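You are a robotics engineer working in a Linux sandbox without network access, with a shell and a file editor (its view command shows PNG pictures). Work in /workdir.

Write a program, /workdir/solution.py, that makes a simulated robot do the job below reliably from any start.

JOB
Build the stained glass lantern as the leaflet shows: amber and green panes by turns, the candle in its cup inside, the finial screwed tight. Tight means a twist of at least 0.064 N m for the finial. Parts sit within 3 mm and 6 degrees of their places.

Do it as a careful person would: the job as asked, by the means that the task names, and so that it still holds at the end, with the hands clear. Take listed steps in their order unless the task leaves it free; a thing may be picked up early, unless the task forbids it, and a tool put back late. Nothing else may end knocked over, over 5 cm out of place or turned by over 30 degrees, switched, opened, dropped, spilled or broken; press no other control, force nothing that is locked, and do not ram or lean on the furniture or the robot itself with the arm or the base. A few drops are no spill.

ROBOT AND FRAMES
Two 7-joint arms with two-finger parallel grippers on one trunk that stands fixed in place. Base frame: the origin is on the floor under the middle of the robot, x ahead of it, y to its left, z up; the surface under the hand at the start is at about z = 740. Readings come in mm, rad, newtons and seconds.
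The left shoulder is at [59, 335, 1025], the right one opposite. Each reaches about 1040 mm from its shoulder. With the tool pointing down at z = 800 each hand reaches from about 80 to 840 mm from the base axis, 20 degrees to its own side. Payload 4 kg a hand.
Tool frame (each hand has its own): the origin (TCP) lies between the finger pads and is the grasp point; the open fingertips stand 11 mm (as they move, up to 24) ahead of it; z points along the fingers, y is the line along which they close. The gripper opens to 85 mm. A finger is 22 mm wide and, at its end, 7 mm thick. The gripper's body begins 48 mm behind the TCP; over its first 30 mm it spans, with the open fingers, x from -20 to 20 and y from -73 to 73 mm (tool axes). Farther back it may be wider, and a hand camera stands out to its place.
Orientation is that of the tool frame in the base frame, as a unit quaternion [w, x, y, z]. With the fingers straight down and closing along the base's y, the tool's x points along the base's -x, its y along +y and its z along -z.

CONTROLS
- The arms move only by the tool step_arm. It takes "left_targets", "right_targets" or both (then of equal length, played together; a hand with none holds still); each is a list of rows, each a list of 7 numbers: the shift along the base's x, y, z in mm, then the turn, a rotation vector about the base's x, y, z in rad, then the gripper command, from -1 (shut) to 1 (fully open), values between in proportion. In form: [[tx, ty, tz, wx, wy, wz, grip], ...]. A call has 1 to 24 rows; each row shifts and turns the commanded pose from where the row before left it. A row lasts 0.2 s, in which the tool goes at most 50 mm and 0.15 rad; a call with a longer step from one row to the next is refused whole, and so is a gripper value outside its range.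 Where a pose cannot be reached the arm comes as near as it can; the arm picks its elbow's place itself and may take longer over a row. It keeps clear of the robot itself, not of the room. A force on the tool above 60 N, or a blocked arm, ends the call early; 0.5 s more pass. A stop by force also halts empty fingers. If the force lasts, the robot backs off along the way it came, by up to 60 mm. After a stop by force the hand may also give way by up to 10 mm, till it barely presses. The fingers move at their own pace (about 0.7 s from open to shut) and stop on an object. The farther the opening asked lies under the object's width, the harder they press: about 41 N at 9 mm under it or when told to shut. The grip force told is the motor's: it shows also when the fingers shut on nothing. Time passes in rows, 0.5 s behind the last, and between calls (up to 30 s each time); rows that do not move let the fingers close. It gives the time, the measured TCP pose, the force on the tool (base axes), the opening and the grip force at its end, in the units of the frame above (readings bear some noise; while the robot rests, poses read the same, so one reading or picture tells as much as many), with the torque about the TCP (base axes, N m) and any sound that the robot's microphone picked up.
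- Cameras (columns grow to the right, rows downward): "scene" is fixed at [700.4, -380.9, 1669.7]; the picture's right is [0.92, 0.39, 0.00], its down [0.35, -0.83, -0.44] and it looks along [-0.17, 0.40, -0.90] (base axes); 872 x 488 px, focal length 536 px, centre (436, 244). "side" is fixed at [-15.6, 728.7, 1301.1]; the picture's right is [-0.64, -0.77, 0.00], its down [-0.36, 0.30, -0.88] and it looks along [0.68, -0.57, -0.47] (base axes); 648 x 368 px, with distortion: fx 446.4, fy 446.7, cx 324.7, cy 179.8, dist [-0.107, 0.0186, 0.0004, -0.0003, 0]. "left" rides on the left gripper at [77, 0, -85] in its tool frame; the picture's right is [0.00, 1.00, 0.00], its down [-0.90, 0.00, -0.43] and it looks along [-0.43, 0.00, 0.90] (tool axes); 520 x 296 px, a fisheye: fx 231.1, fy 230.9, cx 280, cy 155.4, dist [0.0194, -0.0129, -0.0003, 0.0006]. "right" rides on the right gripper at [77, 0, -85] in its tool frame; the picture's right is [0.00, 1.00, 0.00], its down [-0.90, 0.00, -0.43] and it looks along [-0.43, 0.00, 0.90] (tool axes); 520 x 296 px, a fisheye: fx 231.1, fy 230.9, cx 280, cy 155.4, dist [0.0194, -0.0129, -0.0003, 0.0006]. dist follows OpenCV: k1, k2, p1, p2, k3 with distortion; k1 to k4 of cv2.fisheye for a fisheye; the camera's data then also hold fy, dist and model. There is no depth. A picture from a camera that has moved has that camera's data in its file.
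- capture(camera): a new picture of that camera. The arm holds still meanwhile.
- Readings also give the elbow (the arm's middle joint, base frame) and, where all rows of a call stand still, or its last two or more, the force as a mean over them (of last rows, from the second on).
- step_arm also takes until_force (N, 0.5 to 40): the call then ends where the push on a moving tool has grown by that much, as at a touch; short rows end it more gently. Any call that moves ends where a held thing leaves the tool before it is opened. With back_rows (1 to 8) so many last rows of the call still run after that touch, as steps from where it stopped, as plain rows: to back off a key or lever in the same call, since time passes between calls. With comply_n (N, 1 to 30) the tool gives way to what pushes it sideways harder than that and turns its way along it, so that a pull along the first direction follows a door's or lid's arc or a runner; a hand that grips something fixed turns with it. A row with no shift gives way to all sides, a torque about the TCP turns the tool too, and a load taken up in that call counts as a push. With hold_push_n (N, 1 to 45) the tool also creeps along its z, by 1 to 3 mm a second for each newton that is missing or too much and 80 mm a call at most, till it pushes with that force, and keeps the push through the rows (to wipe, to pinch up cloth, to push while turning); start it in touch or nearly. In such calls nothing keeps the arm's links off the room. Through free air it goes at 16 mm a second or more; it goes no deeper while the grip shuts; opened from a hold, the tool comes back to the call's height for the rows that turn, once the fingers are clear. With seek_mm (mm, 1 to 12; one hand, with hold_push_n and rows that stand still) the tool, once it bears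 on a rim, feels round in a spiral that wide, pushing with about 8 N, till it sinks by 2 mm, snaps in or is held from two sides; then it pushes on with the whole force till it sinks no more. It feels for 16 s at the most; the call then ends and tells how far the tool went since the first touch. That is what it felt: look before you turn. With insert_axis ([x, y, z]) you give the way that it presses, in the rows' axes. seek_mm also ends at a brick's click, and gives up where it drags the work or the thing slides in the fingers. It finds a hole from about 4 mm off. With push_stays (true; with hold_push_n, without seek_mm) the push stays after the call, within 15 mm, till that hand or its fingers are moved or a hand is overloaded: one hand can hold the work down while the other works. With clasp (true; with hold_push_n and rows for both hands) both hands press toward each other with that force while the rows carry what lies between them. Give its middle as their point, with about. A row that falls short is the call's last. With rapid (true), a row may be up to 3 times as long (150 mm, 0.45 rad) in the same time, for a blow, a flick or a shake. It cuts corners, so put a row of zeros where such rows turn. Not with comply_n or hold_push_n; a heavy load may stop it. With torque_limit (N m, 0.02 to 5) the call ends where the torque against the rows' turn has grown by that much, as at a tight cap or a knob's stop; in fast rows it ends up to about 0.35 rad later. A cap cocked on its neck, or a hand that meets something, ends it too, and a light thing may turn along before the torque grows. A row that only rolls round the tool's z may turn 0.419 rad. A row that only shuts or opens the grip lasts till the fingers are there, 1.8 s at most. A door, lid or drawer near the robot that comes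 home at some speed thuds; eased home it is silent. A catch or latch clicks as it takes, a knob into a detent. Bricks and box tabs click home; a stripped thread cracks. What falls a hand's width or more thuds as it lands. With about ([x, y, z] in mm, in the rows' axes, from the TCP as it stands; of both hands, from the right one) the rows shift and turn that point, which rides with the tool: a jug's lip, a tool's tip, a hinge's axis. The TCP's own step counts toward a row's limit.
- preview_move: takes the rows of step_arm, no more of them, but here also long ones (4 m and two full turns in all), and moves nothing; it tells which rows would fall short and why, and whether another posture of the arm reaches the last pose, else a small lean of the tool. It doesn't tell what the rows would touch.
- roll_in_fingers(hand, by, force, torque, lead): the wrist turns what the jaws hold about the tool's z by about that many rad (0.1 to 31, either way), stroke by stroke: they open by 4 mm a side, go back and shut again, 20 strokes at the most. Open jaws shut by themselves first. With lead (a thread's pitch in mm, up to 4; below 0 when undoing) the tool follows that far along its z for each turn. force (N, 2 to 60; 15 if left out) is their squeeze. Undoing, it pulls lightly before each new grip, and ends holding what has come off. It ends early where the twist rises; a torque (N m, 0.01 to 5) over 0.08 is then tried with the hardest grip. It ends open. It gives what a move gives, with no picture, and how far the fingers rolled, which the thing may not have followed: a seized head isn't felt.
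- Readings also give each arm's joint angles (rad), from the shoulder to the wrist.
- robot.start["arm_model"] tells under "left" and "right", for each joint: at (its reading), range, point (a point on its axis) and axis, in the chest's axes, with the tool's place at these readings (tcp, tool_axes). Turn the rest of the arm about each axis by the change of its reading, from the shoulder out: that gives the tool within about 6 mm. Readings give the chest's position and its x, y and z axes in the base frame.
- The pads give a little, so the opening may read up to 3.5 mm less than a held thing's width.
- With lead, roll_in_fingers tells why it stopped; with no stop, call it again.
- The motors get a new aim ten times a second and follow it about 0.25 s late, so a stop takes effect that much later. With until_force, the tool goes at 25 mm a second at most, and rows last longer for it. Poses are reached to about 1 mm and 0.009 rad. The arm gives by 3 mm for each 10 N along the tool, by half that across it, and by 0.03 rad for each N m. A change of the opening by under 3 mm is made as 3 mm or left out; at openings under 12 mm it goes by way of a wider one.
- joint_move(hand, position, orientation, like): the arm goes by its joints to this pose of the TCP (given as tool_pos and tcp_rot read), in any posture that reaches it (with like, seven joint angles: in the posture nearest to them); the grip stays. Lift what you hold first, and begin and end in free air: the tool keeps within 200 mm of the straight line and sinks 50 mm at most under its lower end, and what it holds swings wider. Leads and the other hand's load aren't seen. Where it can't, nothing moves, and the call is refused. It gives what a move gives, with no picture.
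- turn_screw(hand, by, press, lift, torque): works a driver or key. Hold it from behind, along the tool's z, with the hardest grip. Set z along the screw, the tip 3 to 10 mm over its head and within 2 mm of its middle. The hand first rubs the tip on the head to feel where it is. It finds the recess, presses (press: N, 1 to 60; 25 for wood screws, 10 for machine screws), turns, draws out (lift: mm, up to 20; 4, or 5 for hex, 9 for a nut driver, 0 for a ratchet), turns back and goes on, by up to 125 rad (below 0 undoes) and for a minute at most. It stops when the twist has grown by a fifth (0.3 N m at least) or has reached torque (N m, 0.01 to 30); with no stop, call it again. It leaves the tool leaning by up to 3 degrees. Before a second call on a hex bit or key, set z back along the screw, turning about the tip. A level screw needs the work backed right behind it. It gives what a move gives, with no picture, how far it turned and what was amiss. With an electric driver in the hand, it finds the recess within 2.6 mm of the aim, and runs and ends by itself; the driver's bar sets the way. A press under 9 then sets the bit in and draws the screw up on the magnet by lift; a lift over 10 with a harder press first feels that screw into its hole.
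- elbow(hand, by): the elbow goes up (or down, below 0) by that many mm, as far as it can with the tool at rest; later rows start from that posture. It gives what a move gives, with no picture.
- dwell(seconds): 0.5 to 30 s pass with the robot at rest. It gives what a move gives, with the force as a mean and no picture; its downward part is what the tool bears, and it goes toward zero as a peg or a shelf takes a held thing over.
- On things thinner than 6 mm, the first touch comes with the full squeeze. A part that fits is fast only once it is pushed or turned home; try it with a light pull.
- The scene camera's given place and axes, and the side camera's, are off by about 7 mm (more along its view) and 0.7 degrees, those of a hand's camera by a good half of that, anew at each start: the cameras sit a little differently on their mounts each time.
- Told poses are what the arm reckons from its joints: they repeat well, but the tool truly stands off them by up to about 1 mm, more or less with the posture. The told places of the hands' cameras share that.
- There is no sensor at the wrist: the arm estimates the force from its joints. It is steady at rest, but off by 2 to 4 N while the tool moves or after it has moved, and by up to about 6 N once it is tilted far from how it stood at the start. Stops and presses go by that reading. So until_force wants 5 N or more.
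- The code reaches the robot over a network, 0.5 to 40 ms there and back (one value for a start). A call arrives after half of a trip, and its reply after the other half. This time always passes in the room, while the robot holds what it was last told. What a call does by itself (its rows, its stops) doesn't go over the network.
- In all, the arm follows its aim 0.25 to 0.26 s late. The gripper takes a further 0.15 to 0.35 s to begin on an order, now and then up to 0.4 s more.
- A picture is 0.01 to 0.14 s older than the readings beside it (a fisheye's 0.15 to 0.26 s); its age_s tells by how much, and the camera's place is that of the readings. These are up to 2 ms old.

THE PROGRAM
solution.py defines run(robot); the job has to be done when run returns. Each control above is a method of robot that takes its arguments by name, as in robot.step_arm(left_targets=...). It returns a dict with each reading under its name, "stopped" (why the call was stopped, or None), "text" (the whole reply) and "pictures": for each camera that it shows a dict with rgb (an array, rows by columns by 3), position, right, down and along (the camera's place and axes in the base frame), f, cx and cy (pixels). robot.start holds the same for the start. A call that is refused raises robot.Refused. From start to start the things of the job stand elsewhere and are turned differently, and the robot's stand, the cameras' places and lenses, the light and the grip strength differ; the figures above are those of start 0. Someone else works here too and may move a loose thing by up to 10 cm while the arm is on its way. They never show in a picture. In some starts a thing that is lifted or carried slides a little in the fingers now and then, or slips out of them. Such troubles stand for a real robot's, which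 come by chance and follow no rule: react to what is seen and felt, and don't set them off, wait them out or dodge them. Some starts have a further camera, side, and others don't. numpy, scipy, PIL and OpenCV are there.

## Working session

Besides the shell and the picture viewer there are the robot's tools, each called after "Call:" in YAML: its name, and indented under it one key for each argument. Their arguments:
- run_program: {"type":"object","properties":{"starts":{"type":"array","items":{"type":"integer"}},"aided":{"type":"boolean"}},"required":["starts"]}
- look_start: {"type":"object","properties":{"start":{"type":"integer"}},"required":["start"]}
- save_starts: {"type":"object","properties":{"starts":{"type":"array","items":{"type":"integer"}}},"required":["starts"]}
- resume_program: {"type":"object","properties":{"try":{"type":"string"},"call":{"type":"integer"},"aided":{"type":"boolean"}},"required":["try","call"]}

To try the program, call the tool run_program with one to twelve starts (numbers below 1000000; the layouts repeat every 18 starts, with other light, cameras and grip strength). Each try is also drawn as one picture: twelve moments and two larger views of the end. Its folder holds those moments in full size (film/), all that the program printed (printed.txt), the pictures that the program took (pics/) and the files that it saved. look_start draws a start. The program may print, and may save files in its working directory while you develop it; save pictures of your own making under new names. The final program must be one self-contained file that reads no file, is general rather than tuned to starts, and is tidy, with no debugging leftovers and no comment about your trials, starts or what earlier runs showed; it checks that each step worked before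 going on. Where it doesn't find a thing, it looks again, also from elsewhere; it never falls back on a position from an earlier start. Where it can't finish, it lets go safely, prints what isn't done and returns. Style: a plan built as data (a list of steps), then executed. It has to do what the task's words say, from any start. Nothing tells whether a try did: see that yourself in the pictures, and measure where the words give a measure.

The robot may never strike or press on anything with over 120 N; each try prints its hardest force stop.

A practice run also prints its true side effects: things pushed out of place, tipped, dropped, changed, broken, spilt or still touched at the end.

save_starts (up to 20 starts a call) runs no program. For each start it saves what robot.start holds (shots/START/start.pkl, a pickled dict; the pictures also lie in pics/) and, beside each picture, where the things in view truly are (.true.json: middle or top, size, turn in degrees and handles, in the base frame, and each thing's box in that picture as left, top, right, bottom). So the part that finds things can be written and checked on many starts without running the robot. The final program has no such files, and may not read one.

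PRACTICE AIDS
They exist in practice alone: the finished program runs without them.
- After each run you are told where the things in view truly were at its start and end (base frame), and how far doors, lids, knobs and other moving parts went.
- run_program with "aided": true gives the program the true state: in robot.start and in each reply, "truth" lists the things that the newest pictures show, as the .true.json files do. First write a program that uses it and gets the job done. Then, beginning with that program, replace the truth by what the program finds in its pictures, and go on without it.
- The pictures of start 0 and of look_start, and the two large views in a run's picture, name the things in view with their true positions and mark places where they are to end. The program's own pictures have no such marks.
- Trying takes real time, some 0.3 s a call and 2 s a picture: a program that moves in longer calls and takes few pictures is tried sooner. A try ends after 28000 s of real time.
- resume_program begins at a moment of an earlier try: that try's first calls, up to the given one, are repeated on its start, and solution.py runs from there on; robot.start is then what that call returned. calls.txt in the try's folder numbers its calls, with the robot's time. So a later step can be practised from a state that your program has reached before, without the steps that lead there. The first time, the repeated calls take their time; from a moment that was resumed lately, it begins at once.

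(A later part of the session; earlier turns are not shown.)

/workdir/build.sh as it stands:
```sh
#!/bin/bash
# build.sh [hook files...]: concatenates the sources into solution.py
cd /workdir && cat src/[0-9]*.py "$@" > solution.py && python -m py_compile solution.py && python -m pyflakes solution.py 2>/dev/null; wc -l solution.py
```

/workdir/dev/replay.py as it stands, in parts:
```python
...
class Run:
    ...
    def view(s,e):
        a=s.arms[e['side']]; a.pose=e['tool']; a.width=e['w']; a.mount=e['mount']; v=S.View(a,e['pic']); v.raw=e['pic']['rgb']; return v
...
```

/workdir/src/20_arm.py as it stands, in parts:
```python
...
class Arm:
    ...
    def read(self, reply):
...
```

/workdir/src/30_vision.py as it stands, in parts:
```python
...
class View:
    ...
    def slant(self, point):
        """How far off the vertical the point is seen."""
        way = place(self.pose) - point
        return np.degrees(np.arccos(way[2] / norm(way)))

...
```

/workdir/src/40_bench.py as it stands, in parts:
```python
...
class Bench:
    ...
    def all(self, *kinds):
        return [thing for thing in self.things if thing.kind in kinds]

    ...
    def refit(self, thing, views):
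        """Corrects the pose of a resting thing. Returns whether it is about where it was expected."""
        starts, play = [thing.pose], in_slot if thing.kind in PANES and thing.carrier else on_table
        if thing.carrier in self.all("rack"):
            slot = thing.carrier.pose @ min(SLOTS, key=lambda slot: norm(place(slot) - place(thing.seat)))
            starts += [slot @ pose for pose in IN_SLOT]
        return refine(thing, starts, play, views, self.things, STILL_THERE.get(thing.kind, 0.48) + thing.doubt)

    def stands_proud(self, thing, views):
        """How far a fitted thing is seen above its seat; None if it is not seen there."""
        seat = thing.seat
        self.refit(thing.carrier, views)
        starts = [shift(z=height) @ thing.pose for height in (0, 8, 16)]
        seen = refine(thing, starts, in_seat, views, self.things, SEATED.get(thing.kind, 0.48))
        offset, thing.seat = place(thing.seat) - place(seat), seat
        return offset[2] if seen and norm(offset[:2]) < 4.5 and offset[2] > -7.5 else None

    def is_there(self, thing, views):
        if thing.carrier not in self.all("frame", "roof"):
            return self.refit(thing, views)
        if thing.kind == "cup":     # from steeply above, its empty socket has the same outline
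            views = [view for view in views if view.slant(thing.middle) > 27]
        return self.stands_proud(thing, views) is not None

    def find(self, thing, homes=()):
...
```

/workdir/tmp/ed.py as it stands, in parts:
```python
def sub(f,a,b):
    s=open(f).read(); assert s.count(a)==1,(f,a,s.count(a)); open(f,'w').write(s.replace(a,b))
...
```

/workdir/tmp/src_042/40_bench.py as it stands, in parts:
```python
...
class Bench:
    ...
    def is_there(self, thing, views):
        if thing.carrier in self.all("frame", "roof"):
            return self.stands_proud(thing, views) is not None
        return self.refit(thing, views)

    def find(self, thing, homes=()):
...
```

```bash
cd /workdir; sed -n 315,366p src/50_job.py; cat dev/lose.py dev/near.py dev/hook.py; ls runs | tail -8
```

```text
                return
            ahead = self.free_path(frame, arms, radius)[-1] - frame.middle[:2]
            ahead = np.append(ahead / norm(ahead), 0) @ frame.pose[:3, :3]
            ways = [(-place(grip) @ ahead / 15, grip) for _, grip in grips(frame)]
            arm = self.grasp(frame, self.by_distance(frame.middle), ways)
            for point in self.free_path(frame, arms, radius):
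                if arm.feel([*(point - frame.middle[:2]), 0], step=5, force=15):
                    raise Setback("the frame is stuck")
            self.let_go(arm, spare=21)
            self.rise(arm)
            if not self.refit(frame, [self.look(arm)]):
                self.find(frame)
        raise Setback("the frame does not come along")

    def free_path(self, frame, arms, radius):
        """The points of the frame's shortest way into the radius that keeps off the other things."""
        xs, ys = np.arange(390, 800, 5.0), np.arange(-250, 300, 5.0)
        grid = box(xs, ys, (TABLE_Z,))
        arrived = np.max([arm.distance(grid) for arm in arms], axis=0) < radius
        room = gap(grid, self.besides(frame)) - 83
        start = norm(grid - frame.middle, axis=1).argmin()
        open_nodes, parents = [(0.0, start, start)], {}
        while open_nodes:
            cost, node, parent = heapq.heappop(open_nodes)
            if node in parents:
                continue
            parents[node] = parent
            if arrived[node] and room[node] > 12:
                path = [node]
                while path[-1] != start:
                    path.append(parents[path[-1]])
                return grid[path[::4][::-1], :2]
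            for dx, dy in itertools.product((-1, 0, 1), repeat=2):
                i, j = node // len(ys) + dx, node % len(ys) + dy
                if 0 <= i < len(xs) and 0 <= j < len(ys) and room[i * len(ys) + j] > min(room[start] - 1, 3):
                    squeeze = max(20 - room[i * len(ys) + j], 0) / 4
                    heapq.heappush(open_nodes, (cost + np.hypot(dx, dy) * (1 + squeeze), i * len(ys) + j, node))
        raise Setback("there is no free way for the frame")

    def can_tip(self, thing, pose):
        """Whether the left hand has the room and the reach to stand up a thing that lies in this pose."""
        arm = self.left
        lying, standing = pose @ slant_grip(thing), stood_up(pose) @ slant_grip(thing)
        across = abs(wrap(bearing(pose[:3, 2]) - bearing(place(pose) - arm.shoulder), 180)) > 60
        above = shift(z=APPROACH + 10)
        return (across and pose[0, 3] < 620 and self.room(thing, [lying, standing]) > 12
                and arm.can_pass([self.over(arm, lying), above @ lying, lying, above @ lying,
                                  above @ standing, standing, standing @ shift(z=-50)]))

    def lay_for_tipping(self, thing):
        """Lays a thing where and how the left hand can tip it, or else where that hand can take it on."""
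        arm = self.holder() or (self.left if self.left.leeway(thing.middle) > -20 else self.right)

# ---- dev: cup or candle let fall early, noticed only over the frame
import random
_insert2 = Hands.insert
def insert2(job, arm, base, seats, deepest=0.0):
    thing = arm.held
    if thing.kind in ('cup', 'candle') and not hasattr(thing, 'gone'):
        thing.gone = 1
        arm.move(at_height(arm.pose, arm.pose[2, 3] - 60)); arm.jaws(60); arm.jaws(girth(thing) - 12); job.rise(arm)
        print('LOSE', thing.kind)
    return _insert2(job, arm, base, seats, deepest)
Hands.insert = insert2

# ---- dev: a small part close to the lantern
import random
MODE = {}
def lay(job, kind):
    thing, frame = job.the(kind), job.the('frame')
    if kind == 'finial' and MODE['up']: job.stand_up(thing)
    arm = job.holder() or job.take(thing, job.by_distance(thing.middle)[:1], leans=(0, -15, 15))
    others = [t for t in job.things if t is not thing and t is not frame and not t.rides_on(frame)]
    opts = []
    for a in range(0, 360, 10):
        u = apply(turn_z(a), [1, 0, 0]); spot = place(frame.pose) + 165 * u
        r = min(gap(np.array([place(frame.pose) + 65 * u]), others)[0] - 83, gap(np.array([spot]), others)[0] - 40)
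        if spot[0] > 360 and arm.leeway(spot) > 0 and max(b.distance(place(frame.pose) + 55 * u) for b in job.arms) < 640:
            opts.append((-min(r, 15) + random.random(), a, spot))
    opts.sort(key=lambda o: o[0])
    job.carry_to(arm, (shift(*s) @ turn_z(a + MODE['yaw'] + f) @ thing.rest for _, a, s in opts for f in (0, 180, 90, 270)[:4 if thing.rest is UPRIGHT else 2]))
def push(job, kind):
    thing, frame = job.the(kind), job.the('frame')
    job.rise(job.left); job.rise(job.right)
    ahead = (thing.middle - frame.middle) * [1, 1, 0]; ahead /= norm(ahead)
    ways = [(place(g) @ (ahead @ frame.pose[:3, :3]) / 3, g) for _, g in grips(frame)]
    arm = job.grasp(frame, job.by_distance(frame.middle), ways)
    k = next(k for k in range(200) if gap(apply(thing.pose, thing.corners) * [1, 1, 0] + [0, 0, TABLE_Z] - k * ahead, [frame]).min() < MODE['gap'])
    arm.feel(k * ahead, step=5, force=15)
    job.let_go(arm, spare=21); job.rise(arm); job.refit(frame, [job.look(arm)])
    print('SET', kind, MODE, 'distance', norm((thing.middle - frame.middle)[:2]).round())
def choose(job):
    MODE.update(up=random.random() < 0.15, yaw=random.choice((0, 30, 135)), gap=random.choice((4, 10)))
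def pick_only(job):
    job.pick(job.the('finial'), 650)
    arm = job.holder(); roof = job.the('roof')
    job.insert(arm, roof, [(0, shift(z=SCREWED_HOME + THREAD) @ turn_z(yaw)) for yaw in range(0, 360, 30)])
    job.confirm(job.the('finial'))
PLAN = PLAN[:4] + [('c', choose, ()), ('lay', lay, ('finial',)), ('push', push, ('finial',)), PLAN[-3], ('pick', pick_only, ()), PLAN[-1]]


# ---- dev logging (not part of the final program)
import pickle, sys, time, traceback
LOG, TEXT, WORST = [], [], [0, 0, '']
def note(*a):
    TEXT.append(' '.join(str(x) for x in a))
def callers():
    f = sys._getframe(2); names = []
    while f:
        n = f.f_code.co_name
        if n not in ('attempt', 'carry_out', 'run', '_run', '<genexpr>', '<listcomp>', 'call', 'play', '<module>', 'main', 'wrapped'): names.append(n)
        if n == 'attempt': break
        f = f.f_back
    return '<'.join(names[:4])
class Spy:
    def __init__(s, robot): s.robot, s.start, s.Refused, s.t, s.truth, s.n = robot, robot.start, robot.Refused, 0, None, 0
    def __getattr__(s, name):
        def call(**kw):
            r = getattr(s.robot, name)(**kw); s.n += 1
            if isinstance(r, dict):
                s.t = r.get('time_s', s.t)
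                if 'right_elbow' in r and r['right_elbow'][1] < WORST[0]: WORST[:] = r['right_elbow'][1], s.n, callers()
                if name == 'elbow': note('   elbow', kw['hand'], s.t, r[kw['hand'] + '_elbow'])
                if name == 'capture': s.truth, s.pic = r.get('truth'), r['pictures'][kw['camera']]
                extra = [l for l in r['text'].split('\n') if not l.startswith(('left_', 'right_', 'left joints', 'right joints', 'time_s', 'chest', 'stops so', 'hardest', 'stopped in row', 'taken', 'every row'))]
                if extra and name not in ('elbow', 'capture'): note('   >>', name, s.t, callers(), str(extra)[:230])
            return r
        return call
NAMES = {'frame': 'lantern frame', 'cup': 'candle cup', 'candle': 'lantern candle', 'roof': 'lantern roof', 'finial': 'finial', 'rack': 'pane rack', 'amber': 'amber pane', 'green': 'green pane'}
def true_error(thing):
    c = [t for t in SPY.truth or [] if t['name'] == NAMES[thing.kind]]
    if not c: return ''
    mid = apply(thing.pose, [0, 0, c[0]['size'][2] / 2]); t = min(c, key=lambda t: norm(t['centre'] - mid))
    return 'err %s tilt %s/%.1f' % ((mid - t['centre']).round(1).tolist(), t['tilt'], np.degrees(np.arccos(np.clip(thing.pose[2, 2], -1, 1))))
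_look, _refine, _attempt, _run, _quality, _lower = Bench.look, refine, attempt, run, quality, Job.lower
def look(self, arm):
    view = _look(self, arm)
    LOG.append(dict(tag=callers(), t=SPY.t, side=arm.side, tool=arm.pose, w=arm.width, pic=SPY.pic, truth=SPY.truth, mount=arm.mount,
                    held=arm.held and self.things.index(arm.held), belief=[(t.kind, t.pose) for t in self.things]))
    note(f'[{len(LOG) - 1}] t={SPY.t:.0f} call={SPY.n} {arm.side} {LOG[-1]["tag"]} w={arm.width}', place(arm.pose).round(1).tolist())
    return view
Bench.look = look
def lower(self, arm, height):
    r = _lower(self, arm, height); note('   lower short %.1f' % r); return r
Job.lower = lower
SCORES = []
def quality(*a):
    q = _quality(*a); SCORES.append(round(float(q), 2)); return q
def refine(thing, starts, play, views, things, least):
    SCORES.clear(); before = thing.pose
    ok = _refine(thing, starts, play, views, things, least)
    note('   fit', thing.kind, play.__name__, 'OK' if ok else 'FAIL', SCORES, 'moved', (place(thing.pose) - place(before)).round(1).tolist(), true_error(thing))
    return ok
def attempt(job, action, *arguments):
    note('==', action.__name__, *arguments, 't', SPY.t)
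    try: action(job, *arguments); return True
    except (Setback, job.robot.Refused) as e:
        print(f'[{len(LOG) - 1}]', action.__name__, *arguments, '|', e); note('SETBACK', e); return False
def run(robot):
    global SPY
    SPY = Spy(robot)
    try: _run(SPY)
    except Exception: print(traceback.format_exc()[-700:])
    finally:
        note('WORST elbow', WORST); pickle.dump(LOG, open('log.pkl', 'wb')); open('notes.txt', 'w').write('\n'.join(TEXT) + '\n')
045_start3023
045_start3024
045_start3026
046_start3017
046_start3021
046_start3023
046_start3027
046_start3028
```

```bash
cd /workdir; cat src/30_vision.py; cat src/15_things.py
```

```text
# --------------------------------------------------------------------------------------- vision

WORKSPACE = np.array([[250.0, 860.0], [-550.0, 650.0]])     # where things are looked for: x and y
CELL = 4.0                                                  # of the grid that is searched
BLUR = 0.4                                                  # pixels by which a whole outline may look too wide
CONTRAST = np.array([[0.5, 0.5, 0.5], [1.5, -1.5, 0.0], [1.0, 1.0, -2.0]])      # tints count more than shadows
WHITISH = [MATERIALS.index("pale"), MATERIALS.index("wax")]
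# The odds of an overexposed pixel: in general, and of a white one where the table is that bright too.
GLINT = [{"brass": 0.5, "pale": 0.5, "wood": 0.5}.get(name, 0) for name in MATERIALS]
GLARE = [{"table": 0.65, "pale": 0.35}.get(name, 0) for name in MATERIALS]


def colour_odds(features):
    """For each pixel, how likely each material is, by heavy-tailed bell curves."""
    odds = []
    for mean, spread, (a, b, c) in PALETTE.values():
        whiten = inv(np.linalg.cholesky([[1, a, b], [a, 1, c], [b, c, 1]])) / spread
        distance = cv2.transform(cv2.transform(features, np.c_[whiten, -whiten @ mean]) ** 2, np.ones((1, 3)))
        odds.append(cv2.pow(4 + distance, -3.5) * np.float32(np.linalg.det(whiten)))
    return np.dstack(odds) / sum(odds)[..., None]


def sample(image, pixels):
    pixels = pixels.astype(np.float32)
    return cv2.remap(image, pixels[..., 0], pixels[..., 1], cv2.INTER_LINEAR)


class View:
    """A picture of a hand's fisheye camera."""

    def __init__(self, arm, picture):
        self.arm = arm
        self.told = shift(*picture["position"])
        axes = np.transpose([picture["right"], picture["down"], picture["along"]])
        self.told[:3, :3] = Rotation.from_matrix(axes).as_matrix()
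        self.focal = np.array([picture["f"], picture["fy"]])
        self.centre = np.array([picture["cx"], picture["cy"]])
        self.bend = np.array([*picture["dist"][::-1], 1.0])
        self.hand = Thing("hand", arm.pose, solids=hand_solids(arm.width))
        self.size = picture["rgb"].shape[1::-1]
        self.grid = np.stack(np.meshgrid(*(np.arange(1.5, length, 4) for length in self.size)), -1)
        self.read_colours(picture["rgb"].astype(np.float32))

    @property
    def pose(self):
        return self.told @ self.arm.mount

    def project(self, points):
        local = apply(inv(self.pose), points)
        off_axis = norm(local[..., :2], axis=-1, keepdims=True) + 1e-9
        angle = np.arctan2(off_axis, local[..., 2:])
        bent = angle * np.polyval(self.bend, np.minimum(angle, 1.3) ** 2)
        return self.centre + self.focal * local[..., :2] / off_axis * bent

    def rays(self, pixels):
        flat = (pixels - self.centre) / self.focal
        angle = bent = norm(flat, axis=-1, keepdims=True) + 1e-9
        for _ in range(4):
            angle = bent / np.polyval(self.bend, angle ** 2)
        return np.concatenate([flat / bent * np.sin(angle), np.cos(angle)], -1) @ self.pose[:3, :3].T

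    def slant(self, point):
        """How far off the vertical the point is seen."""
        way = place(self.pose) - point
        return np.degrees(np.arccos(way[2] / norm(way)))

    def inside(self, pixels, margin=3):
        return (((pixels > margin) & (pixels < np.subtract(self.size, 1 + margin))).all(-1)
                & (norm((pixels - self.centre) / self.focal, axis=-1) < 1.08))

    def scene(self, things):
        """The hand and the things; what the hand holds is put where it was for this picture."""
        return [self.hand, *(Thing(thing.kind, thing.seat, self.hand) if thing.carrier is self.arm else thing
                             for thing in things)]

    def free_of(self, things):
        """Which points of the picture's coarse grid show neither the hand nor one of the things."""
        distances = cast(place(self.pose), self.rays(self.grid).reshape(-1, 3), self.scene(things))[2]
        return self.inside(self.grid, 0) & ~ndimage.binary_dilation(np.isfinite(distances).reshape(self.grid.shape[:2]))

    def table_colour(self, rgb):
        """The table's tint, its mean brightness, and its brightness around each pixel."""
        rays, origin = self.rays(self.grid), place(self.pose)
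        ground = origin[:2] + rays[..., :2] * (origin[2] - TABLE_Z) / np.maximum(-rays[..., 2:], 1e-3)
        table = self.free_of([]) & ((ground > WORKSPACE[:, 0] + 40) & (ground < WORKSPACE[:, 1] - 80)).all(-1)
        small = cv2.resize(rgb, table.shape[::-1], interpolation=cv2.INTER_AREA) + 1
        bright, tint = small.mean(2), small / small.mean(2, keepdims=True)
        white = table & (small.max(2) > 250) & (small.min(2) > 215)
        table &= small.max(2) <= 250
        if table.sum() < 50:
            raise Setback(f"the {self.arm.side} camera does not see the table")
        table &= bright > 0.55 * np.percentile(bright[table], 80)
        self.arm.whites.append(np.median(tint[table], axis=0))
        off_white = np.abs(tint - np.median(self.arm.whites, axis=0)).max(2)
        table &= off_white < max(0.025, np.percentile(off_white[table], 10))
        level, weight = np.median(bright[table | white]), (table | white).astype(np.float32)
        total, weight = ndimage.gaussian_filter([weight * bright, weight], (0, 6, 6))
        return np.median(tint[table], axis=0), level, cv2.resize((total + 0.02 * level) / (weight + 0.02), self.size)

    def read_colours(self, rgb):
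        """Balances the picture on the table's grey, and finds the odds of the materials at each pixel."""
        tint, level, light = self.table_colour(rgb)
        self.contrast = cv2.transform(rgb / tint / level, CONTRAST)
        red, green, blue = cv2.split(cv2.GaussianBlur(rgb, (0, 0), 0.7) / tint / light[..., None] + 0.05)
        self.odds = colour_odds(np.log(np.dstack([(red + green + blue) / 3.15, red / green, blue / green])))
        light *= tint.max()
        overexposed = rgb.max(2) > np.clip(1.2 * light, 230, 250)
        self.glare = overexposed & (rgb.min(2) > 215) & (light > 215)
        self.odds[overexposed], self.odds[self.glare] = GLINT, GLARE


class Outline:
    """Points on those edges of a thing that a view should show, given the other things."""

    def __init__(self, thing, view, things):
        self.thing, self.view = thing, view
        pose = thing.pose
        eye = apply(inv(pose), place(view.pose))
        points, tangents, owners = [], [], []
        for solid in thing.solids:
            ahead = (solid.middle - eye) / norm(solid.middle - eye)
            across = np.cross(ahead, np.eye(3)[np.abs(ahead).argmin()])
            rays = solid.points - eye
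            flat = rays @ np.transpose([across, np.cross(ahead, across)]) / np.maximum(rays @ ahead, 1)[:, None]
            corners = solid.points[cv2.convexHull(flat.astype(np.float32), returnPoints=False)[:, 0]]
            corners = np.vstack([corners, corners[:1]])
            lengths = norm(np.diff(view.project(apply(pose, corners)), axis=0), axis=1) + 1e-6
            marks = np.r_[0, lengths.cumsum()]
            steps = np.arange(0, marks[-1], max(2.0, np.sqrt(marks[-1]) / 6))
            side = np.searchsorted(marks, steps, "right") - 1
            tangents.append(np.diff(corners, axis=0)[side] / lengths[side, None])
            points.append(corners[side] + tangents[-1] * (steps - marks[side])[:, None])
            owners += [solid] * len(steps)
        self.points, self.tangents = np.vstack(points), np.vstack(tangents)
        pixels, normals = self.pixels()
        rays = view.rays(np.vstack([pixels - 0.5 * normals, pixels + 2.0 * normals]))
        scene = dict.fromkeys([thing, *view.scene(other for other in things if other is not thing)])
        solids, materials, distances = (a.reshape(2, -1) for a in cast(place(view.pose), rays, scene))
        keep = (view.inside(pixels) & (solids[0] == np.array(owners)) & (materials[0] != materials[1])
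                & (distances[1] > distances[0] - 8) & ~np.isin(solids[1], view.hand.solids))
        glare = sample(view.glare.astype(np.float32), np.stack([pixels - 2 * normals, pixels + 2 * normals])) > 0.5
        keep &= ~(glare.all(0) & np.isin(materials[0], WHITISH))
        if thing is view.hand:
            keep &= np.isin(solids[0], thing.solids[:2])
        self.points, self.tangents, self.materials = self.points[keep], self.tangents[keep], materials[:, keep]

    def pixels(self):
        """Where the points lie in the picture, and the edge's outward normals there."""
        pixels, further = self.view.project(apply(self.thing.pose, [self.points, self.points + 0.1 * self.tangents]))
        along = (further - pixels) / (norm(further - pixels, axis=1, keepdims=True) + 1e-9)
        return pixels, along[:, ::-1] * [1, -1]

    def measure(self, reach):
        """Looks across the edge, about reach pixels far. Returns for each point how far out the edge
        is seen, how clear it is (0 to 1), how well it confirms the pose, and how the point's pixel
        moves out as the point shifts."""
        pixels, normals = self.pixels()
        steps = np.arange(-np.ceil(1.6 * reach) - 3, np.ceil(1.6 * reach) + 3.1, 0.5)
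        lines = pixels[:, None] + steps[:, None] * normals[:, None]
        colour, odds = sample(self.view.contrast, lines), sample(self.view.odds, lines)
        own = odds[..., self.thing.materials].sum(2)
        alien = odds[..., [TABLE, OTHER]].sum(2) + 1 - own
        stands_out = ((own[:, (steps < -0.7) & (steps > -3.2)].max(1) > 0.3)
                      & ((alien[:, steps > 2].mean(1) > 0.5) | (self.materials[1] != TABLE)))
        narrow, wide = colour[:, 6:-2] - colour[:, 2:-6], colour[:, 8:] - colour[:, :-8]
        slope = np.maximum((narrow * wide).sum(2) / (norm(wide, axis=2) + 1e-3), 0)
        rows = np.arange(len(pixels))
        inner = odds[rows, :, self.materials[0]] - odds[rows, :, self.materials[1]]
        shaded = (self.materials[1] == TABLE) & (self.materials[0] != OTHER)
        inner[shaded] = 0.5 * (inner - odds[..., TABLE] - 2 * odds[..., OTHER])[shaded]
        fitting = np.clip(0.25 + inner[:, :-8] - inner[:, 8:], 0.03, 1)
        steps = steps[4:-4]
        peaks = (slope[:, 1:-1] >= slope[:, :-2]) & (slope[:, 1:-1] > slope[:, 2:])
        score = (np.sqrt(slope) * fitting * np.exp(-0.5 * (steps / reach) ** 2))[:, 1:-1] * peaks
        best = score.argmax(1) + 1
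        before, top, after = (slope[rows, best + k] for k in (-1, 0, 1))
        offset = steps[best] + 0.25 * np.clip((after - before) / (2 * top - before - after + 1e-6), -2, 2)
        clearness = np.clip(top / 0.12 - 0.15, 0, 1) * (score.max(1) > 0) * np.minimum(4 * fitting[rows, best], 1)
        moved = self.view.project(apply(self.thing.pose, self.points) + 0.1 * np.eye(3)[:, None])
        confirms = ((clearness > 0.12) & stands_out) / (1 + (offset / 1.8) ** 4)
        return offset, clearness, confirms, ((moved - pixels) * normals).sum(2).T / 0.1


def outlines(thing, views, things):
    corners = apply(thing.pose, thing.corners)
    found = (Outline(thing, view, things) for view in views if view.inside(view.project(corners)).any())
    return [outline for outline in found if len(outline.points) > 3]


def twin_at(points, thing, things):
    """Whether another thing of the same kind is known to be at each of the points."""
    twins = [other for other in things if other.kind == thing.kind and other is not thing]
    return np.any([norm(points - twin.middle, axis=-1) < 30 for twin in twins], axis=0)


def quality(thing, views, things):
    """The share of the thing's outline that the views confirm. It is low where little of it is in view,
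    and nil where another of its kind already accounts for what is seen."""
    confirms = [outline.measure(1.5)[2] for outline in outlines(thing, views, things)]
    if len(confirms) < min(len(views), 2) or twin_at(thing.middle, thing, things):
        return 0.0
    return sum(part.sum() for part in confirms) / max(sum(map(len, confirms)), 40)


def pull(points, gradient, pivot):
    """How the points' pixels move out as a body shifts along and turns about the pivot's axes."""
    return np.hstack([gradient @ pivot[:3, :3], np.cross(points - place(pivot), gradient) @ pivot[:3, :3]])


def adjust(free, views, things, reaches=(5, 3, 1.5), mount_play=None):
    """Moves things till their outlines lie on the edges in the views, and with mount_play the cameras
    on their mounts too. free gives for each thing a pivot and its play: how far it is likely to
    shift along and to turn about the pivot's axes."""
    bodies = list(free) + (list(dict.fromkeys(view.arm for view in views)) if mount_play else [])
    plays = [free[body][1] if body in free else mount_play for body in bodies]
    spread = np.concatenate([[*play[:3], *np.radians(play[3:])] for play in plays]) + 1e-5
    slot = {body: slice(6 * k, 6 * k + 6) for k, body in enumerate(bodies)}
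    total = np.zeros(len(spread))
    for reach in reaches:
        edges = [outline for thing in free for outline in
                 outlines(thing, [view for view in views if thing.kind != "hand" or thing is view.hand], things)]
        for _ in range(3):
            matrix, vector = np.diag(spread ** -2.0), -total / spread ** 2
            for outline in edges:
                thing, view = outline.thing, outline.view
                offset, clearness, _, gradient = outline.measure(reach)
                points = apply(thing.pose, outline.points)
                rows = np.zeros((len(points), len(spread)))
                rows[:, slot[thing]] = pull(points, gradient, free[thing][0])
                if mount_play:
                    rows[:, slot[view.arm]] = -pull(points, gradient, view.pose)
                weight = clearness / (1 + (2 * offset / reach) ** 2) * min(1.0, 150 / len(points))
                weighted = rows.T * weight
                weighted -= np.outer(weighted.sum(1), weight) / (weight.sum() + BLUR ** -2)
                matrix += weighted @ rows
                vector += weighted @ offset
            step = np.linalg.solve(matrix, vector)
            total += step
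            for body in bodies:
                if body in free:
                    pivot = free[body][0]
                    body.pose = pivot @ twist(step[slot[body]]) @ inv(pivot) @ body.pose
                else:
                    body.mount = body.mount @ twist(step[slot[body]])


def on_table(thing):
    """The pivot and the play of a thing that stands or lies on something level."""
    return shift(*thing.middle), (10, 10, 0, 0, 0, 12)


def in_slot(thing):
    """The pivot and the play of a pane that stands in a rack."""
    askew = abs(thing.pose[2, 1]) > 0.15
    return thing.pose, (0.7, 3, 0.5, 3, 1.5, 1) if askew else (0.7, 2, 0, 0.3, 1.5, 1)


def in_seat(thing):
    """The pivot and the play of a part that has been fitted, but may not be fully down."""
    return thing.pose, (1, 1, 5, 0.5, 0.5, 1)


def anyhow(thing):
    """The pivot and the play of a thing that may be tilted or off the table."""
    return shift(*thing.middle), (6, 6, 6, 8, 8, 8)


def in_hand(thing):
    """The pivot and the play of a held thing, which slides downwards if at all."""
    tool = thing.carrier.pose
    pivot = shift(*apply(tool, [0, 0, 12])) @ turn_z(bearing(tool[:3, 1]) - 90)
    return pivot, (0.6, 0.5, 6, 0.5, 1.2 if thing.kind in PANES else 0.6, 2 if thing.kind == "roof" else 0.5)


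def refine(thing, starts, play, views, things, least):
    """Adjusts the thing from each of the poses in starts and keeps the one that the views confirm best.
    Returns its quality if that reaches least; else 0, and the thing is left as it was."""
    best, seat = 0.0, thing.seat
    for pose in starts:
        thing.pose = pose
        adjust({thing: play(thing)}, views, things, reaches=(5, 3, 2, 1.5))
        score = quality(thing, views, things)
        if score > max(least, best + 0.02):
            best, seat = score, thing.seat
    thing.seat = seat
    return best


def candidates(thing, poses, views, things, area):
    """The most likely places in the area for the thing in one of the poses, going by its colours."""
    riders = [other for other in things if other.rides_on(thing)]
    known = [other for other in things if other is not thing and other not in riders]
    materials = list({material for part in (thing, *riders) for material in part.materials} - {OTHER})
    xs, ys = (np.arange(low - 100, high + 100, CELL) for low, high in area)
    shares = [(view, view.odds[..., materials].sum(2), view.free_of(known).astype(np.float32)) for view in views]
    layers, found = {}, []
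    for rest in poses:
        z = TABLE_Z + round(apply(rest, thing.solids[0].middle)[2])
        if z not in layers:
            points = np.stack(np.meshgrid(xs, ys, [z]), -1)[:, :, 0]
            total, weight = 0, 0.05
            for view, share, free in shares:
                pixels = view.project(points)
                trust = sample(free, (pixels - 1.5) / 4)
                total, weight = total + trust * sample(share, pixels), weight + trust
            layers[z] = total / weight
        footprint = np.zeros((53, 53), np.uint8)
        hull = cv2.convexHull(np.int32(16 * (26 + apply(rest, thing.corners)[:, :2] / CELL)))
        cv2.fillConvexPoly(footprint, hull, 1, shift=4)
        distance = ndimage.distance_transform_edt(1 - footprint)
        ring = (distance > 1) & (distance < 4.5)
        score = cv2.filter2D(layers[z], -1, footprint / footprint.sum() - ring / ring.sum())[25:-25, 25:-25]
        for row, column in np.argwhere((score == ndimage.maximum_filter(score, 9)) & (score > 0.15)):
            found.append((score[row, column], shift(xs[column + 25], ys[row + 25], TABLE_Z) @ rest))
    chosen = []
    for _, pose in sorted(found, key=lambda entry: -entry[0]):
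        alike = [other for other in chosen if other[2, :3] @ pose[2, :3] > 0.5]
        changes = [inv(other) @ pose for other in alike]
        if len(alike) < 5 and all(norm(place(c)) > 25 or norm(rotation_vector(c)) > 0.7 for c in changes):
            chosen.append(pose)
    return chosen


def tumbled(thing, views, things, area, seed):
    """A pose in the area, at any tilt, in which the thing's body covers much of its colour and little else."""
    dice = np.random.default_rng(seed)
    body = thing.solids[thing.kind in PANES]
    points = dice.dirichlet([0.5 / len(body.points)] * len(body.points), 80) @ (body.points - body.middle)
    shares = []
    for view in views:
        others = view.scene(other for other in things if other is not thing)
        expected = cast(place(view.pose), view.rays(view.grid).reshape(-1, 3), others)[1]
        share = sample(cv2.blur(np.minimum(3 * view.odds[..., body.material], 1), (4, 4)), view.grid)
        share = cv2.morphologyEx(share, cv2.MORPH_CLOSE, np.ones((5, 5))) - 0.4
        taken = ndimage.binary_dilation(np.isin(expected, [*thing.materials, BRASS]).reshape(share.shape))
        shares.append(np.where(taken, np.minimum(share, 0), share))
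    grid = box(*(np.arange(low, high, 8) for low, high in area), TABLE_Z + np.arange(2, 130, 8))
    score = sum(sample(share, (view.project(grid.reshape(-1, 16, 3)) - 1.5) / 4)
                for view, share in zip(views, shares))
    places = np.repeat(grid[np.argsort(1e6 * twin_at(grid, thing, things) - score.ravel())[:200]], 20, axis=0)
    turns = Rotation.random(len(places), dice)
    for spread in (1.0, 1.0, 0.7, 0.5, 0.3, 0.2, 0.1, 0.05, 0.0):
        spun, score = np.einsum("nij,kj->nki", turns.as_matrix(), points), 0
        places[:, 2] = np.maximum(places[:, 2], TABLE_Z - spun[..., 2].min(1))
        for view, share in zip(views, shares):
            pixels = view.project(spun + places[:, None])
            centred = pixels - pixels.mean(1, keepdims=True)
            size = np.abs(np.linalg.det(centred.transpose(0, 2, 1) @ centred)) ** 0.5
            score += size * sample(share, (pixels - 1.5) / 4).mean(1)
        best = np.repeat(np.argsort(1e6 * twin_at(places, thing, things) - score)[:50], 30)
        turns = Rotation.from_rotvec(dice.normal(0, 0.3 * spread, (len(best), 3))) * turns[best]
        places = places[best] + dice.normal(0, 8 * spread, (len(best), 3))
    return twist([*places[0], *turns[0].as_rotvec()]) @ shift(*-body.middle)


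# --------------------------------------------------------------------------------------- things

TABLE_Z = 740.0

# The colour of each material as the logarithms of brightness, red/green and blue/green, all relative
# to the table near by: their means, spreads and correlations. "dark" is the frame and the roof,
# "pale" the candle's top and the panes' diamonds, "other" the fingers and the panes' rims.
PALETTE = {
    "table": ((0.0, 0.0, 0.0), (0.08, 0.011, 0.023), (0.0, 0.1, 0.1)),
    "dark": ((-1.18, 0.19, -0.29), (0.4, 0.042, 0.093), (-0.4, 0.6, -0.7)),
    "brass": ((-0.55, 0.31, -0.87), (0.38, 0.094, 0.28), (-0.65, 0.55, -0.85)),
    "wood": ((-0.25, 0.22, -0.35), (0.29, 0.026, 0.05), (-0.3, 0.5, -0.5)),
    "amber": ((-0.66, 0.4, -0.79), (0.33, 0.07, 0.34), (-0.2, 0.3, -0.8)),
    "green": ((-0.83, -0.32, -0.45), (0.3, 0.22, 0.15), (0.1, 0.6, 0.3)),
    "pale": ((0.08, 0.06, -0.12), (0.33, 0.042, 0.087), (-0.7, 0.75, -0.85)),
    "wax": ((-0.11, 0.04, -0.11), (0.28, 0.015, 0.05), (-0.1, 0.6, -0.3)),
    "other": ((-1.1, 0.01, -0.05), (0.5, 0.029, 0.06), (0.1, 0.3, -0.2)),
}
MATERIALS = list(PALETTE)
TABLE, BRASS, OTHER = map(MATERIALS.index, ("table", "brass", "other"))


class Solid:
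    """A convex body of one material."""

    def __init__(self, material, points):
        hull = ConvexHull(points)
        self.material = MATERIALS.index(material)
        self.points = hull.points[hull.vertices]
        self.planes = np.unique(hull.equations.round(5), axis=0)
        self.middle = self.points.mean(0)
        self.size = norm(self.points - self.middle, axis=1).max()

    def distance(self, origin, rays):
        """How far each ray goes until it meets the solid; infinite where it misses."""
        result = np.full(len(rays), np.inf)
        offset = self.middle - origin
        close = offset @ offset - (rays @ offset) ** 2 < self.size ** 2
        if close.any():
            slope = rays[close] @ self.planes[:, :3].T + 1e-12
            cut = -(self.planes[:, :3] @ origin + self.planes[:, 3]) / slope
            enter, leave = np.where(slope < 0, cut, 0).max(1), np.where(slope > 0, cut, np.inf).min(1)
            result[close] = np.where(enter < leave, enter, np.inf)
        return result


def rings(corners, *profile):
    """The corners of regular polygons, each given as (radius, z)."""
    angles = np.linspace(0, 2 * np.pi, corners, endpoint=False)
    return np.array([[r * np.cos(a), r * np.sin(a), z] for r, z in profile for a in angles])


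def box(xs, ys, zs):
    return np.array(list(itertools.product(xs, ys, zs)), float)


def span(half):
    return -half, half


def frame_solids():
    wing = apply(turn_z(30), box((51, 61), (-24.4,), (14, 114.5)))
    post = np.vstack([wing, wing * [1, -1, 1], box((70.5,), (0,), (14, 114.5))])
    return [Solid("dark", rings(6, (82, 0), (83, 7), (72, 16))),
            Solid("brass", rings(24, (27, 37), (27, 40))),
            *(Solid("dark", apply(turn_z(angle), post)) for angle in range(0, 360, 60))]


def pane_solids(colour):
    glass = box(span(0.02), span(27.6), (0.9, 99.3))
    diamond = np.vstack([box(span(0.02), span(16), (50.9,)), box(span(0.02), (0,), (22.2, 79.6))])
    return [Solid("other", box(span(1.9), span(27.5), (1, 100))),
            *(Solid(colour, glass + [x, 0, 0]) for x in span(2)),
            *(Solid("pale", diamond + [x, 0, 0]) for x in span(2.1))]


def hand_solids(width):
    tip, half = fingertip(width), width / 2
    pad = np.vstack([box(span(9.7), (half - 0.5, half + 6.5), (tip - 1.2, tip - 38)),
                     box(span(5), (half + 15,), (tip - 9.5, tip - 38))])
    links = np.vstack([box(span(19), (half - 2, half + 26), (tip - 38,)),
                       box(span(20), (5, half + 40), (-55,))])
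    return [Solid("other", part * [1, side, 1]) for part in (pad, links) for side in (1, -1)]


SHAPES = {
    "frame": frame_solids(),
    "cup": [Solid("brass", rings(24, (22.4, 0), (22.2, 23.8)))],
    "candle": [Solid("wax", rings(24, (18.6, 0), (18.6, 41.5))),
               Solid("pale", rings(24, (18.62, 41.4), (18.62, 41.6))),
               Solid("other", rings(6, (0.9, 41.6), (0.9, 49)))],
    "amber": pane_solids("amber"),
    "green": pane_solids("green"),
    "rack": [Solid("wood", box(span(70), span(36), (0, 27.5)))],
    "roof": [Solid("dark", rings(6, (78.5, 0), (82.2, 10.5), (18.5, 44.5))),
             Solid("brass", rings(24, (16.1, 44), (16.1, 63))),
             Solid("brass", rings(8, (3, 63), (3, 76)))],
    "finial": [Solid("brass", rings(16, (11.8, 0), (11.8, 14))),
               Solid("brass", rings(8, (6, 14), (6, 20))),
               Solid("brass", rings(16, (6, 19), (12.3, 25.5), (11.2, 32.5), (1.5, 46)))],
}
PANES = ("amber", "green")
UPRIGHT = np.eye(4)
SLOTS = [shift(x, 0, 8) for x in (-48, 0, 48)]      # the seats of the panes in a rack
IN_SLOT = [     # how a pane may stand in its seat: leaning on a side, or askew with a corner out
    *(turn_y(lean) for lean in span(2)),
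    *(shift(y=-22 * side) @ turn_x(21 * side) @ shift(y=28 * side) for side in span(1)),
]
LYING = {       # a thing on its side, with its middle over the origin and its foot towards x
    kind: shift(z=height) @ turn_y(-90) @ shift(z=-length / 2)
    for kind, height, length in (("cup", 22.4, 24), ("candle", 18.6, 49), ("finial", 12.1, 46),
                                 ("amber", 2, 100), ("green", 2, 100))
}
ON_EDGE = shift(z=28) @ turn_x(90) @ shift(z=-50)       # a pane on its long edge
SYMMETRY = {"frame": 60, "roof": 60, "rack": 180}


def rests(kind):
    """The ways in which a thing may rest on the table."""
    return [UPRIGHT] if kind in SYMMETRY else [UPRIGHT, LYING[kind]] + [ON_EDGE] * (kind in PANES)


def rests_all_round(kind):
    """The poses in which a thing may rest on the table, around the origin."""
    if kind in SYMMETRY or kind in PANES:
        return [turn_z(angle) @ rest for rest in rests(kind) for angle in range(0, SYMMETRY.get(kind, 180), 10)]
    return [UPRIGHT] + [turn_z(angle) @ LYING[kind] for angle in range(0, 360, 15)]


def same_pane(pose):
    """The four poses in which a pane fills the same space."""
    return [pose @ end @ face for end in (UPRIGHT, shift(z=100) @ turn_x(180)) for face in (UPRIGHT, turn_z(180))]


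class Thing:
    """A thing rides on its carrier, which is another thing, an arm or None for the table."""

    def __init__(self, kind, seat=None, carrier=None, solids=None):
        self.kind, self.seat, self.carrier = kind, seat, carrier
        self.solids = solids or SHAPES[kind]
        self.corners = np.vstack([solid.points for solid in self.solids])
        self.materials = list({solid.material for solid in self.solids})
        self.doubt = 0.0        # by how much better than usual a picture must confirm it
        self.awkward = False    # whether the fingers failed to get at it where it is

    @property
    def pose(self):
        return self.seat if self.carrier is None else self.carrier.pose @ self.seat

    @pose.setter
    def pose(self, pose):
        self.seat = pose if self.carrier is None else inv(self.carrier.pose) @ pose

    def hand_over(self, carrier):
        pose, self.carrier = self.pose, carrier
        self.pose = pose

    def rides_on(self, other):
        return self.carrier is other or isinstance(self.carrier, Thing) and self.carrier.rides_on(other)

    @property
    def middle(self):
        return apply(self.pose, [0, 0, self.corners[:, 2].max() / 2])

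    @property
    def rest(self):
        """The way of resting that is nearest to how it stands, or to how it hangs under a hand that points down."""
        up = -self.seat[2, :3] if isinstance(self.carrier, Arm) else self.pose[2, :3]
        return max(rests(self.kind), key=lambda rest: rest[2, :3] @ up)

    @property
    def name(self):
        return self.kind + " pane" * (self.kind in PANES)


def cast(origin, rays, things):
    """The solid that each ray meets first (or None), its material and its distance."""
    solids = np.full(len(rays), None)
    materials, least = np.full(len(rays), TABLE), np.full(len(rays), np.inf)
    for thing in things:
        pose = thing.pose
        start, directions = (origin - place(pose)) @ pose[:3, :3], rays @ pose[:3, :3]
        for solid in thing.solids:
            distance = solid.distance(start, directions)
            nearer = distance < least
            solids[nearer], materials[nearer], least[nearer] = solid, solid.material, distance[nearer]
    return solids, materials, least
```

```bash
cd /workdir; cat tmp/ed.py; cat src/20_arm.py; cat src/10_geometry.py
```

```text
def sub(f,a,b):
    s=open(f).read(); assert s.count(a)==1,(f,a,s.count(a)); open(f,'w').write(s.replace(a,b))
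G,T,A,V,B,J=['src/'+n for n in('10_geometry.py','15_things.py','20_arm.py','30_vision.py','40_bench.py','50_job.py')]


# ----------------------------------------------------------------------------------------- arms

ROW_SHIFT = 40.0        # per row in free air
ROW_TURN = 0.14         # rad per row
MAX_ROWS = 24
TOUCH = 6.0             # N
WALL_SIDE = -430.0      # the y beyond which an arm may meet a wall
USUAL_POSTURE = [0.0, 0.5, 0.0, 1.4, 0.0, 1.3, 0.0]     # rad
PARKED = {"left": pointing_down(420, 500, TABLE_Z + 270, 90), "right": pointing_down(430, -360, TABLE_Z + 270, -90)}


def fingertip(width):
    """How far the fingertips stand ahead of the TCP at this opening."""
    return np.sqrt(57.2 ** 2 - (width / 2 - 6.1) ** 2) - 33.0


def hand_points(width):
    """Points on the outside of the hand, in the tool frame."""
    tip, half = fingertip(width), width / 2
    fingers = [box((-11, 0, 11), span(y), (z,)) for y, z in
               ((half, tip), (half + 7, tip), (half + 13, tip - 12), (half + 24, tip - 36))]
    body = [box((-20, 0, 20), np.linspace(-y, y, 7), (z,)) for y, z in ((half + 34, tip - 46), (70, -62))]
    camera = box((-60, 60, 80, 100), (-22, 0, 22), (-65, -105))
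    wrist = rings(8, *((48, z) for z in range(-100, -311, -35)))
    return np.vstack([*fingers, *body, camera, wrist])


class Arm:
    """One arm with its gripper. Each move starts from the measured pose."""

    def __init__(self, robot, side):
        self.robot, self.side = robot, side
        self.sign = 1 if side == "left" else -1
        self.other_hand = place(PARKED["right" if side == "left" else "left"])      # while this one works
        model = robot.start["arm_model"][side]
        shoulder, elbow, wrist = np.array(model["point"])[[1, 3, 5]]
        self.shoulder = shoulder @ np.array(robot.start["chest axes"]) + robot.start["chest position"]
        self.length = norm(elbow - shoulder) + norm(wrist - elbow)
        self.hand_length = norm(model["tcp"] - wrist)
        self.roll_sense = np.sign(np.dot(model["axis"][6], model["tool_axes"][2]))
        self.read(robot.start)
        self.grip = min(self.width / 42.5 - 1, 1.0)
        self.mount = np.eye(4)      # correction of the told camera pose
        self.whites = []            # the table's tint in each picture of its camera
        self.held = None            # the thing in its fingers

    def read(self, reply):
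        w, x, y, z = reply[self.side + "_tcp_rot"]
        self.pose = shift(*reply[self.side + "_tool_pos"])
        self.pose[:3, :3] = Rotation.from_quat([x, y, z, w]).as_matrix()
        self.width = reply[self.side + "_grip_width"]
        self.elbow = reply[self.side + "_elbow"] - self.shoulder
        self.joints = reply[self.side + "_joint angles"]
        return reply

    def call(self, control, **arguments):
        return self.read(getattr(self.robot, control)(hand=self.side, **arguments))

    def wrist(self, pose):
        """The wrist's middle, seen from the shoulder."""
        return apply(pose, [0, 0, -self.hand_length]) - self.shoulder

    def distance(self, points):
        """How far the points are from the shoulder, seen from above."""
        return norm(points[..., :2] - self.shoulder[:2], axis=-1)

    def leeway(self, points):
        """How far the points lie inside the area in which the hand works well."""
        return np.minimum(650 - self.distance(points), norm((points - self.other_hand)[..., :2], axis=-1) - 260)

    def within_reach(self, pose):
        """The pose, drawn level towards the shoulder as far as the arm's length demands."""
        wrist = self.wrist(pose)
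        most = np.sqrt((self.length - 8) ** 2 - wrist[2] ** 2)
        return shift(*wrist[:2] * min(most / norm(wrist[:2]) - 1, 0)) @ pose

    def waypoints(self, goals, step=ROW_SHIFT, turn=ROW_TURN):
        """Poses along straight lines from here through the goals, and the last joint's offset (rad) from
        the middle of its range at each goal. The hand spins the way that keeps this offset least."""
        poses, offsets, room = [self.pose], [], -self.roll_sense * self.joints[6]
        for start, goal in zip([self.pose, *goals], goals):
            change = goal @ inv(start)
            spin = np.arctan2(change[1, 0] - change[0, 1], change[0, 0] + change[1, 1])
            swing = np.radians(wrap(bearing(self.wrist(goal)) - bearing(self.wrist(start))))
            offset = wrap(room + spin - swing, 2 * np.pi)
            spin, room = offset - room + swing, offset
            lean = rotation_vector(inv(start) @ turn_z(-np.degrees(spin)) @ goal)
            way = place(goal) - place(start)
            count = int(max(norm(way) / step, np.hypot(spin, norm(lean)) / turn)) + 1
            for part in np.arange(1, count + 1) / count:
                poses.append(turn_z(np.degrees(spin * part)) @ start @ twist([0, 0, 0, *lean * part]))
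                poses[-1][:3, 3] = place(start) + way * part
            offsets.append(abs(offset))
        return poses, offsets

    def rows(self, goals, step=ROW_SHIFT, turn=ROW_TURN):
        poses = self.waypoints(goals, step, turn)[0]
        return [np.r_[place(b) - place(a), rotation_vector(b @ inv(a)), self.grip].tolist()
                for a, b in zip(poses, poses[1:])]

    def strain(self, *goals):
        """How far (rad) the last joint would get from the middle of its range at these poses."""
        return max(self.waypoints(goals, step=2000, turn=1.2)[1])

    def is_clear(self, pose):
        return norm((apply(pose, hand_points(85)) - self.other_hand)[:, :2], axis=1).min() > 150

    def can_pass(self, goals):
        if any(norm(self.wrist(goal)) > self.length - 4 or not self.is_clear(goal) for goal in goals):
            return False
        if self.strain(*goals) > 2.85:
            return False
        rows = self.rows(goals, step=2000, turn=1.2)
        return "every row is in reach" in self.robot.preview_move(**{self.side + "_targets": rows})["text"]

    def play(self, rows, **options):
        """Plays the rows; returns why they were stopped, or None."""
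        for first in range(0, len(rows), MAX_ROWS):
            targets = {self.side + "_targets": rows[first:first + MAX_ROWS]}
            stopped = self.read(self.robot.step_arm(**targets, **options))["stopped"]
            if stopped and "left the tool" in stopped:
                raise Setback(f"something slipped out of the {self.side} hand")
            if stopped:
                return stopped
        return None

    def move(self, *goals, step=ROW_SHIFT):
        """Moves through free air, and backs off from what it meets. Towards the wall's side it goes
        in short legs, with an eye on the elbow."""
        rows, stopped = self.rows(goals, step), None
        leg = 5 if goals[-1][1, 3] < -150 else MAX_ROWS
        while rows and not stopped:
            start = place(self.pose)
            stopped, rows = self.play(rows[:leg]), rows[leg:]
            if stopped:
                back = start - place(self.pose)
                self.play(self.rows([shift(*back * 40 / max(norm(back), 40)) @ self.pose], step=15))
            elif rows and self.shoulder[1] + self.elbow[1] < WALL_SIDE + 30:
                self.tuck_elbow()
        miss = inv(self.pose) @ goals[-1]
        if stopped or norm(place(miss)) > 12 or norm(rotation_vector(miss)) > 0.06:
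            raise Setback(f"the {self.side} hand did not get to its goal ({stopped or 'out of reach'})")

    def settle(self, goal):
        """Moves, and makes up for what the joints' friction left over."""
        self.move(goal)
        for _ in range(2):
            if norm(place(goal) - place(self.pose)) > 0.6:
                self.move(goal)
        if norm(place(goal) - place(self.pose)) > 3:
            raise Setback(f"the {self.side} hand does not settle at its goal")

    def feel(self, way, step=4.0, force=TOUCH):
        """Shifts the hand slowly by way; returns whether it was stopped by a touch."""
        count, goal = int(norm(way) / step) + 1, place(self.pose) + way
        row = [float(part / count) for part in way] + [0.0, 0.0, 0.0, self.grip]
        if self.play([row] * count, until_force=force):
            return True
        if norm(goal - place(self.pose)) > 12:
            raise Setback(f"the {self.side} hand did not get to its goal")
        return False

    def tuck_elbow(self):
        """Raises the elbow if it has strayed outwards, where there may be a wall."""
        wrist = self.wrist(self.pose)
        normal = np.cross(wrist, self.elbow)
        if self.sign * normal[2] / norm(normal) > 0.22 * norm(wrist[:2]) / norm(wrist):
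            self.call("elbow", by=200)

    def is_twisted(self):
        """Whether the shoulder or the wrist stands turned over, so that a joint would soon meet its end."""
        return max(abs(self.joints[0]), abs(self.joints[4])) > 1.6

    def untwist(self):
        x, y, z, w = Rotation.from_matrix(self.pose[:3, :3]).as_quat().tolist()
        self.call("joint_move", position=place(self.pose).tolist(), orientation=[w, x, y, z], like=USUAL_POSTURE)

    def rest(self):
        """Waits for the fingers; once more if that is cut short."""
        for _ in range(2):
            if not self.read(self.robot.step_arm(**{self.side + "_targets": [[0.0] * 6 + [self.grip]]}))["stopped"]:
                return

    def jaws(self, width):
        self.grip = float(np.clip(width / 42.5 - 1, -1, 1))
        self.rest()
"""Builds the stained glass lantern: cup, candle, six panes, roof and finial.

Lengths are in mm and angles in degrees unless a name says otherwise. A pose is a 4 x 4 matrix in
the base frame. Each thing has its origin in the middle of its foot, with z along its axis.
"""
import heapq
import itertools

import cv2
import numpy as np
from numpy.linalg import inv, norm
from scipy import ndimage
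from scipy.spatial import ConvexHull
from scipy.spatial.transform import Rotation


class Setback(Exception):
    """A step did not work out; it may be tried again."""


# ------------------------------------------------------------------------------------- geometry

def shift(x=0.0, y=0.0, z=0.0):
    pose = np.eye(4)
    pose[:3, 3] = x, y, z
    return pose


def twist(six):
    """The pose that shifts by six[:3] and turns by the rotation vector six[3:] (rad)."""
    pose = shift(*six[:3])
    pose[:3, :3] = cv2.Rodrigues(np.array(six[3:], float))[0]
    return pose


def turn_x(angle):
    return twist([0, 0, 0, np.radians(angle), 0, 0])


def turn_y(angle):
    return twist([0, 0, 0, 0, np.radians(angle), 0])


def turn_z(angle):
    return twist([0, 0, 0, 0, 0, np.radians(angle)])


def place(pose):
    return pose[:3, 3]


def apply(pose, points):
    return np.asarray(points, float) @ pose[:3, :3].T + pose[:3, 3]


def rotation_vector(pose):
    return Rotation.from_matrix(pose[:3, :3]).as_rotvec()


def bearing(vector):
    return np.degrees(np.arctan2(vector[1], vector[0]))


def wrap(angle, period=360.0):
    return (angle + period / 2) % period - period / 2


def at_height(pose, z):
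    return shift(z=z - pose[2, 3]) @ pose


DOWN = turn_y(180)


def pointing_down(x, y, z, yaw):
    """A tool pose with the fingers down; the camera then stands out towards yaw + 180."""
    return shift(x, y, z) @ turn_z(yaw) @ DOWN
```

```bash
cd /workdir; cp -r src tmp/src_047; cat > /tmp/e.py <<'EOF'
exec(open('tmp/ed.py').read())
sub(B,'''        seat = thing.seat
        self.refit(thing.carrier, views)
''','''        seat, lowest = thing.seat, -7.5
        if thing.kind == "cup":     # its empty socket looks the same from steeply above, and lower from the side
            views, lowest = [view for view in views if view.slant(thing.middle) > 27], -3.5
        self.refit(thing.carrier, views)
''')
sub(B,'''and offset[2] > -7.5 else None''','''and offset[2] > lowest else None''')
sub(B,'''        if thing.carrier not in self.all("frame", "roof"):
            return self.refit(thing, views)
        if thing.kind == "cup":     # from steeply above, its empty socket has the same outline
            views = [view for view in views if view.slant(thing.middle) > 27]
        return self.stands_proud(thing, views) is not None
''','''        if thing.carrier in self.all("frame", "roof"):
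            return self.stands_proud(thing, views) is not None
        return self.refit(thing, views)
''')
EOF
python /tmp/e.py
cat > dev/short.py <<'EOF'

PLAN = PLAN[:3] + PLAN[-1:]
EOF
./build.sh dev/hook.py dev/lose.py dev/short.py
```

```text
1771 solution.py
```

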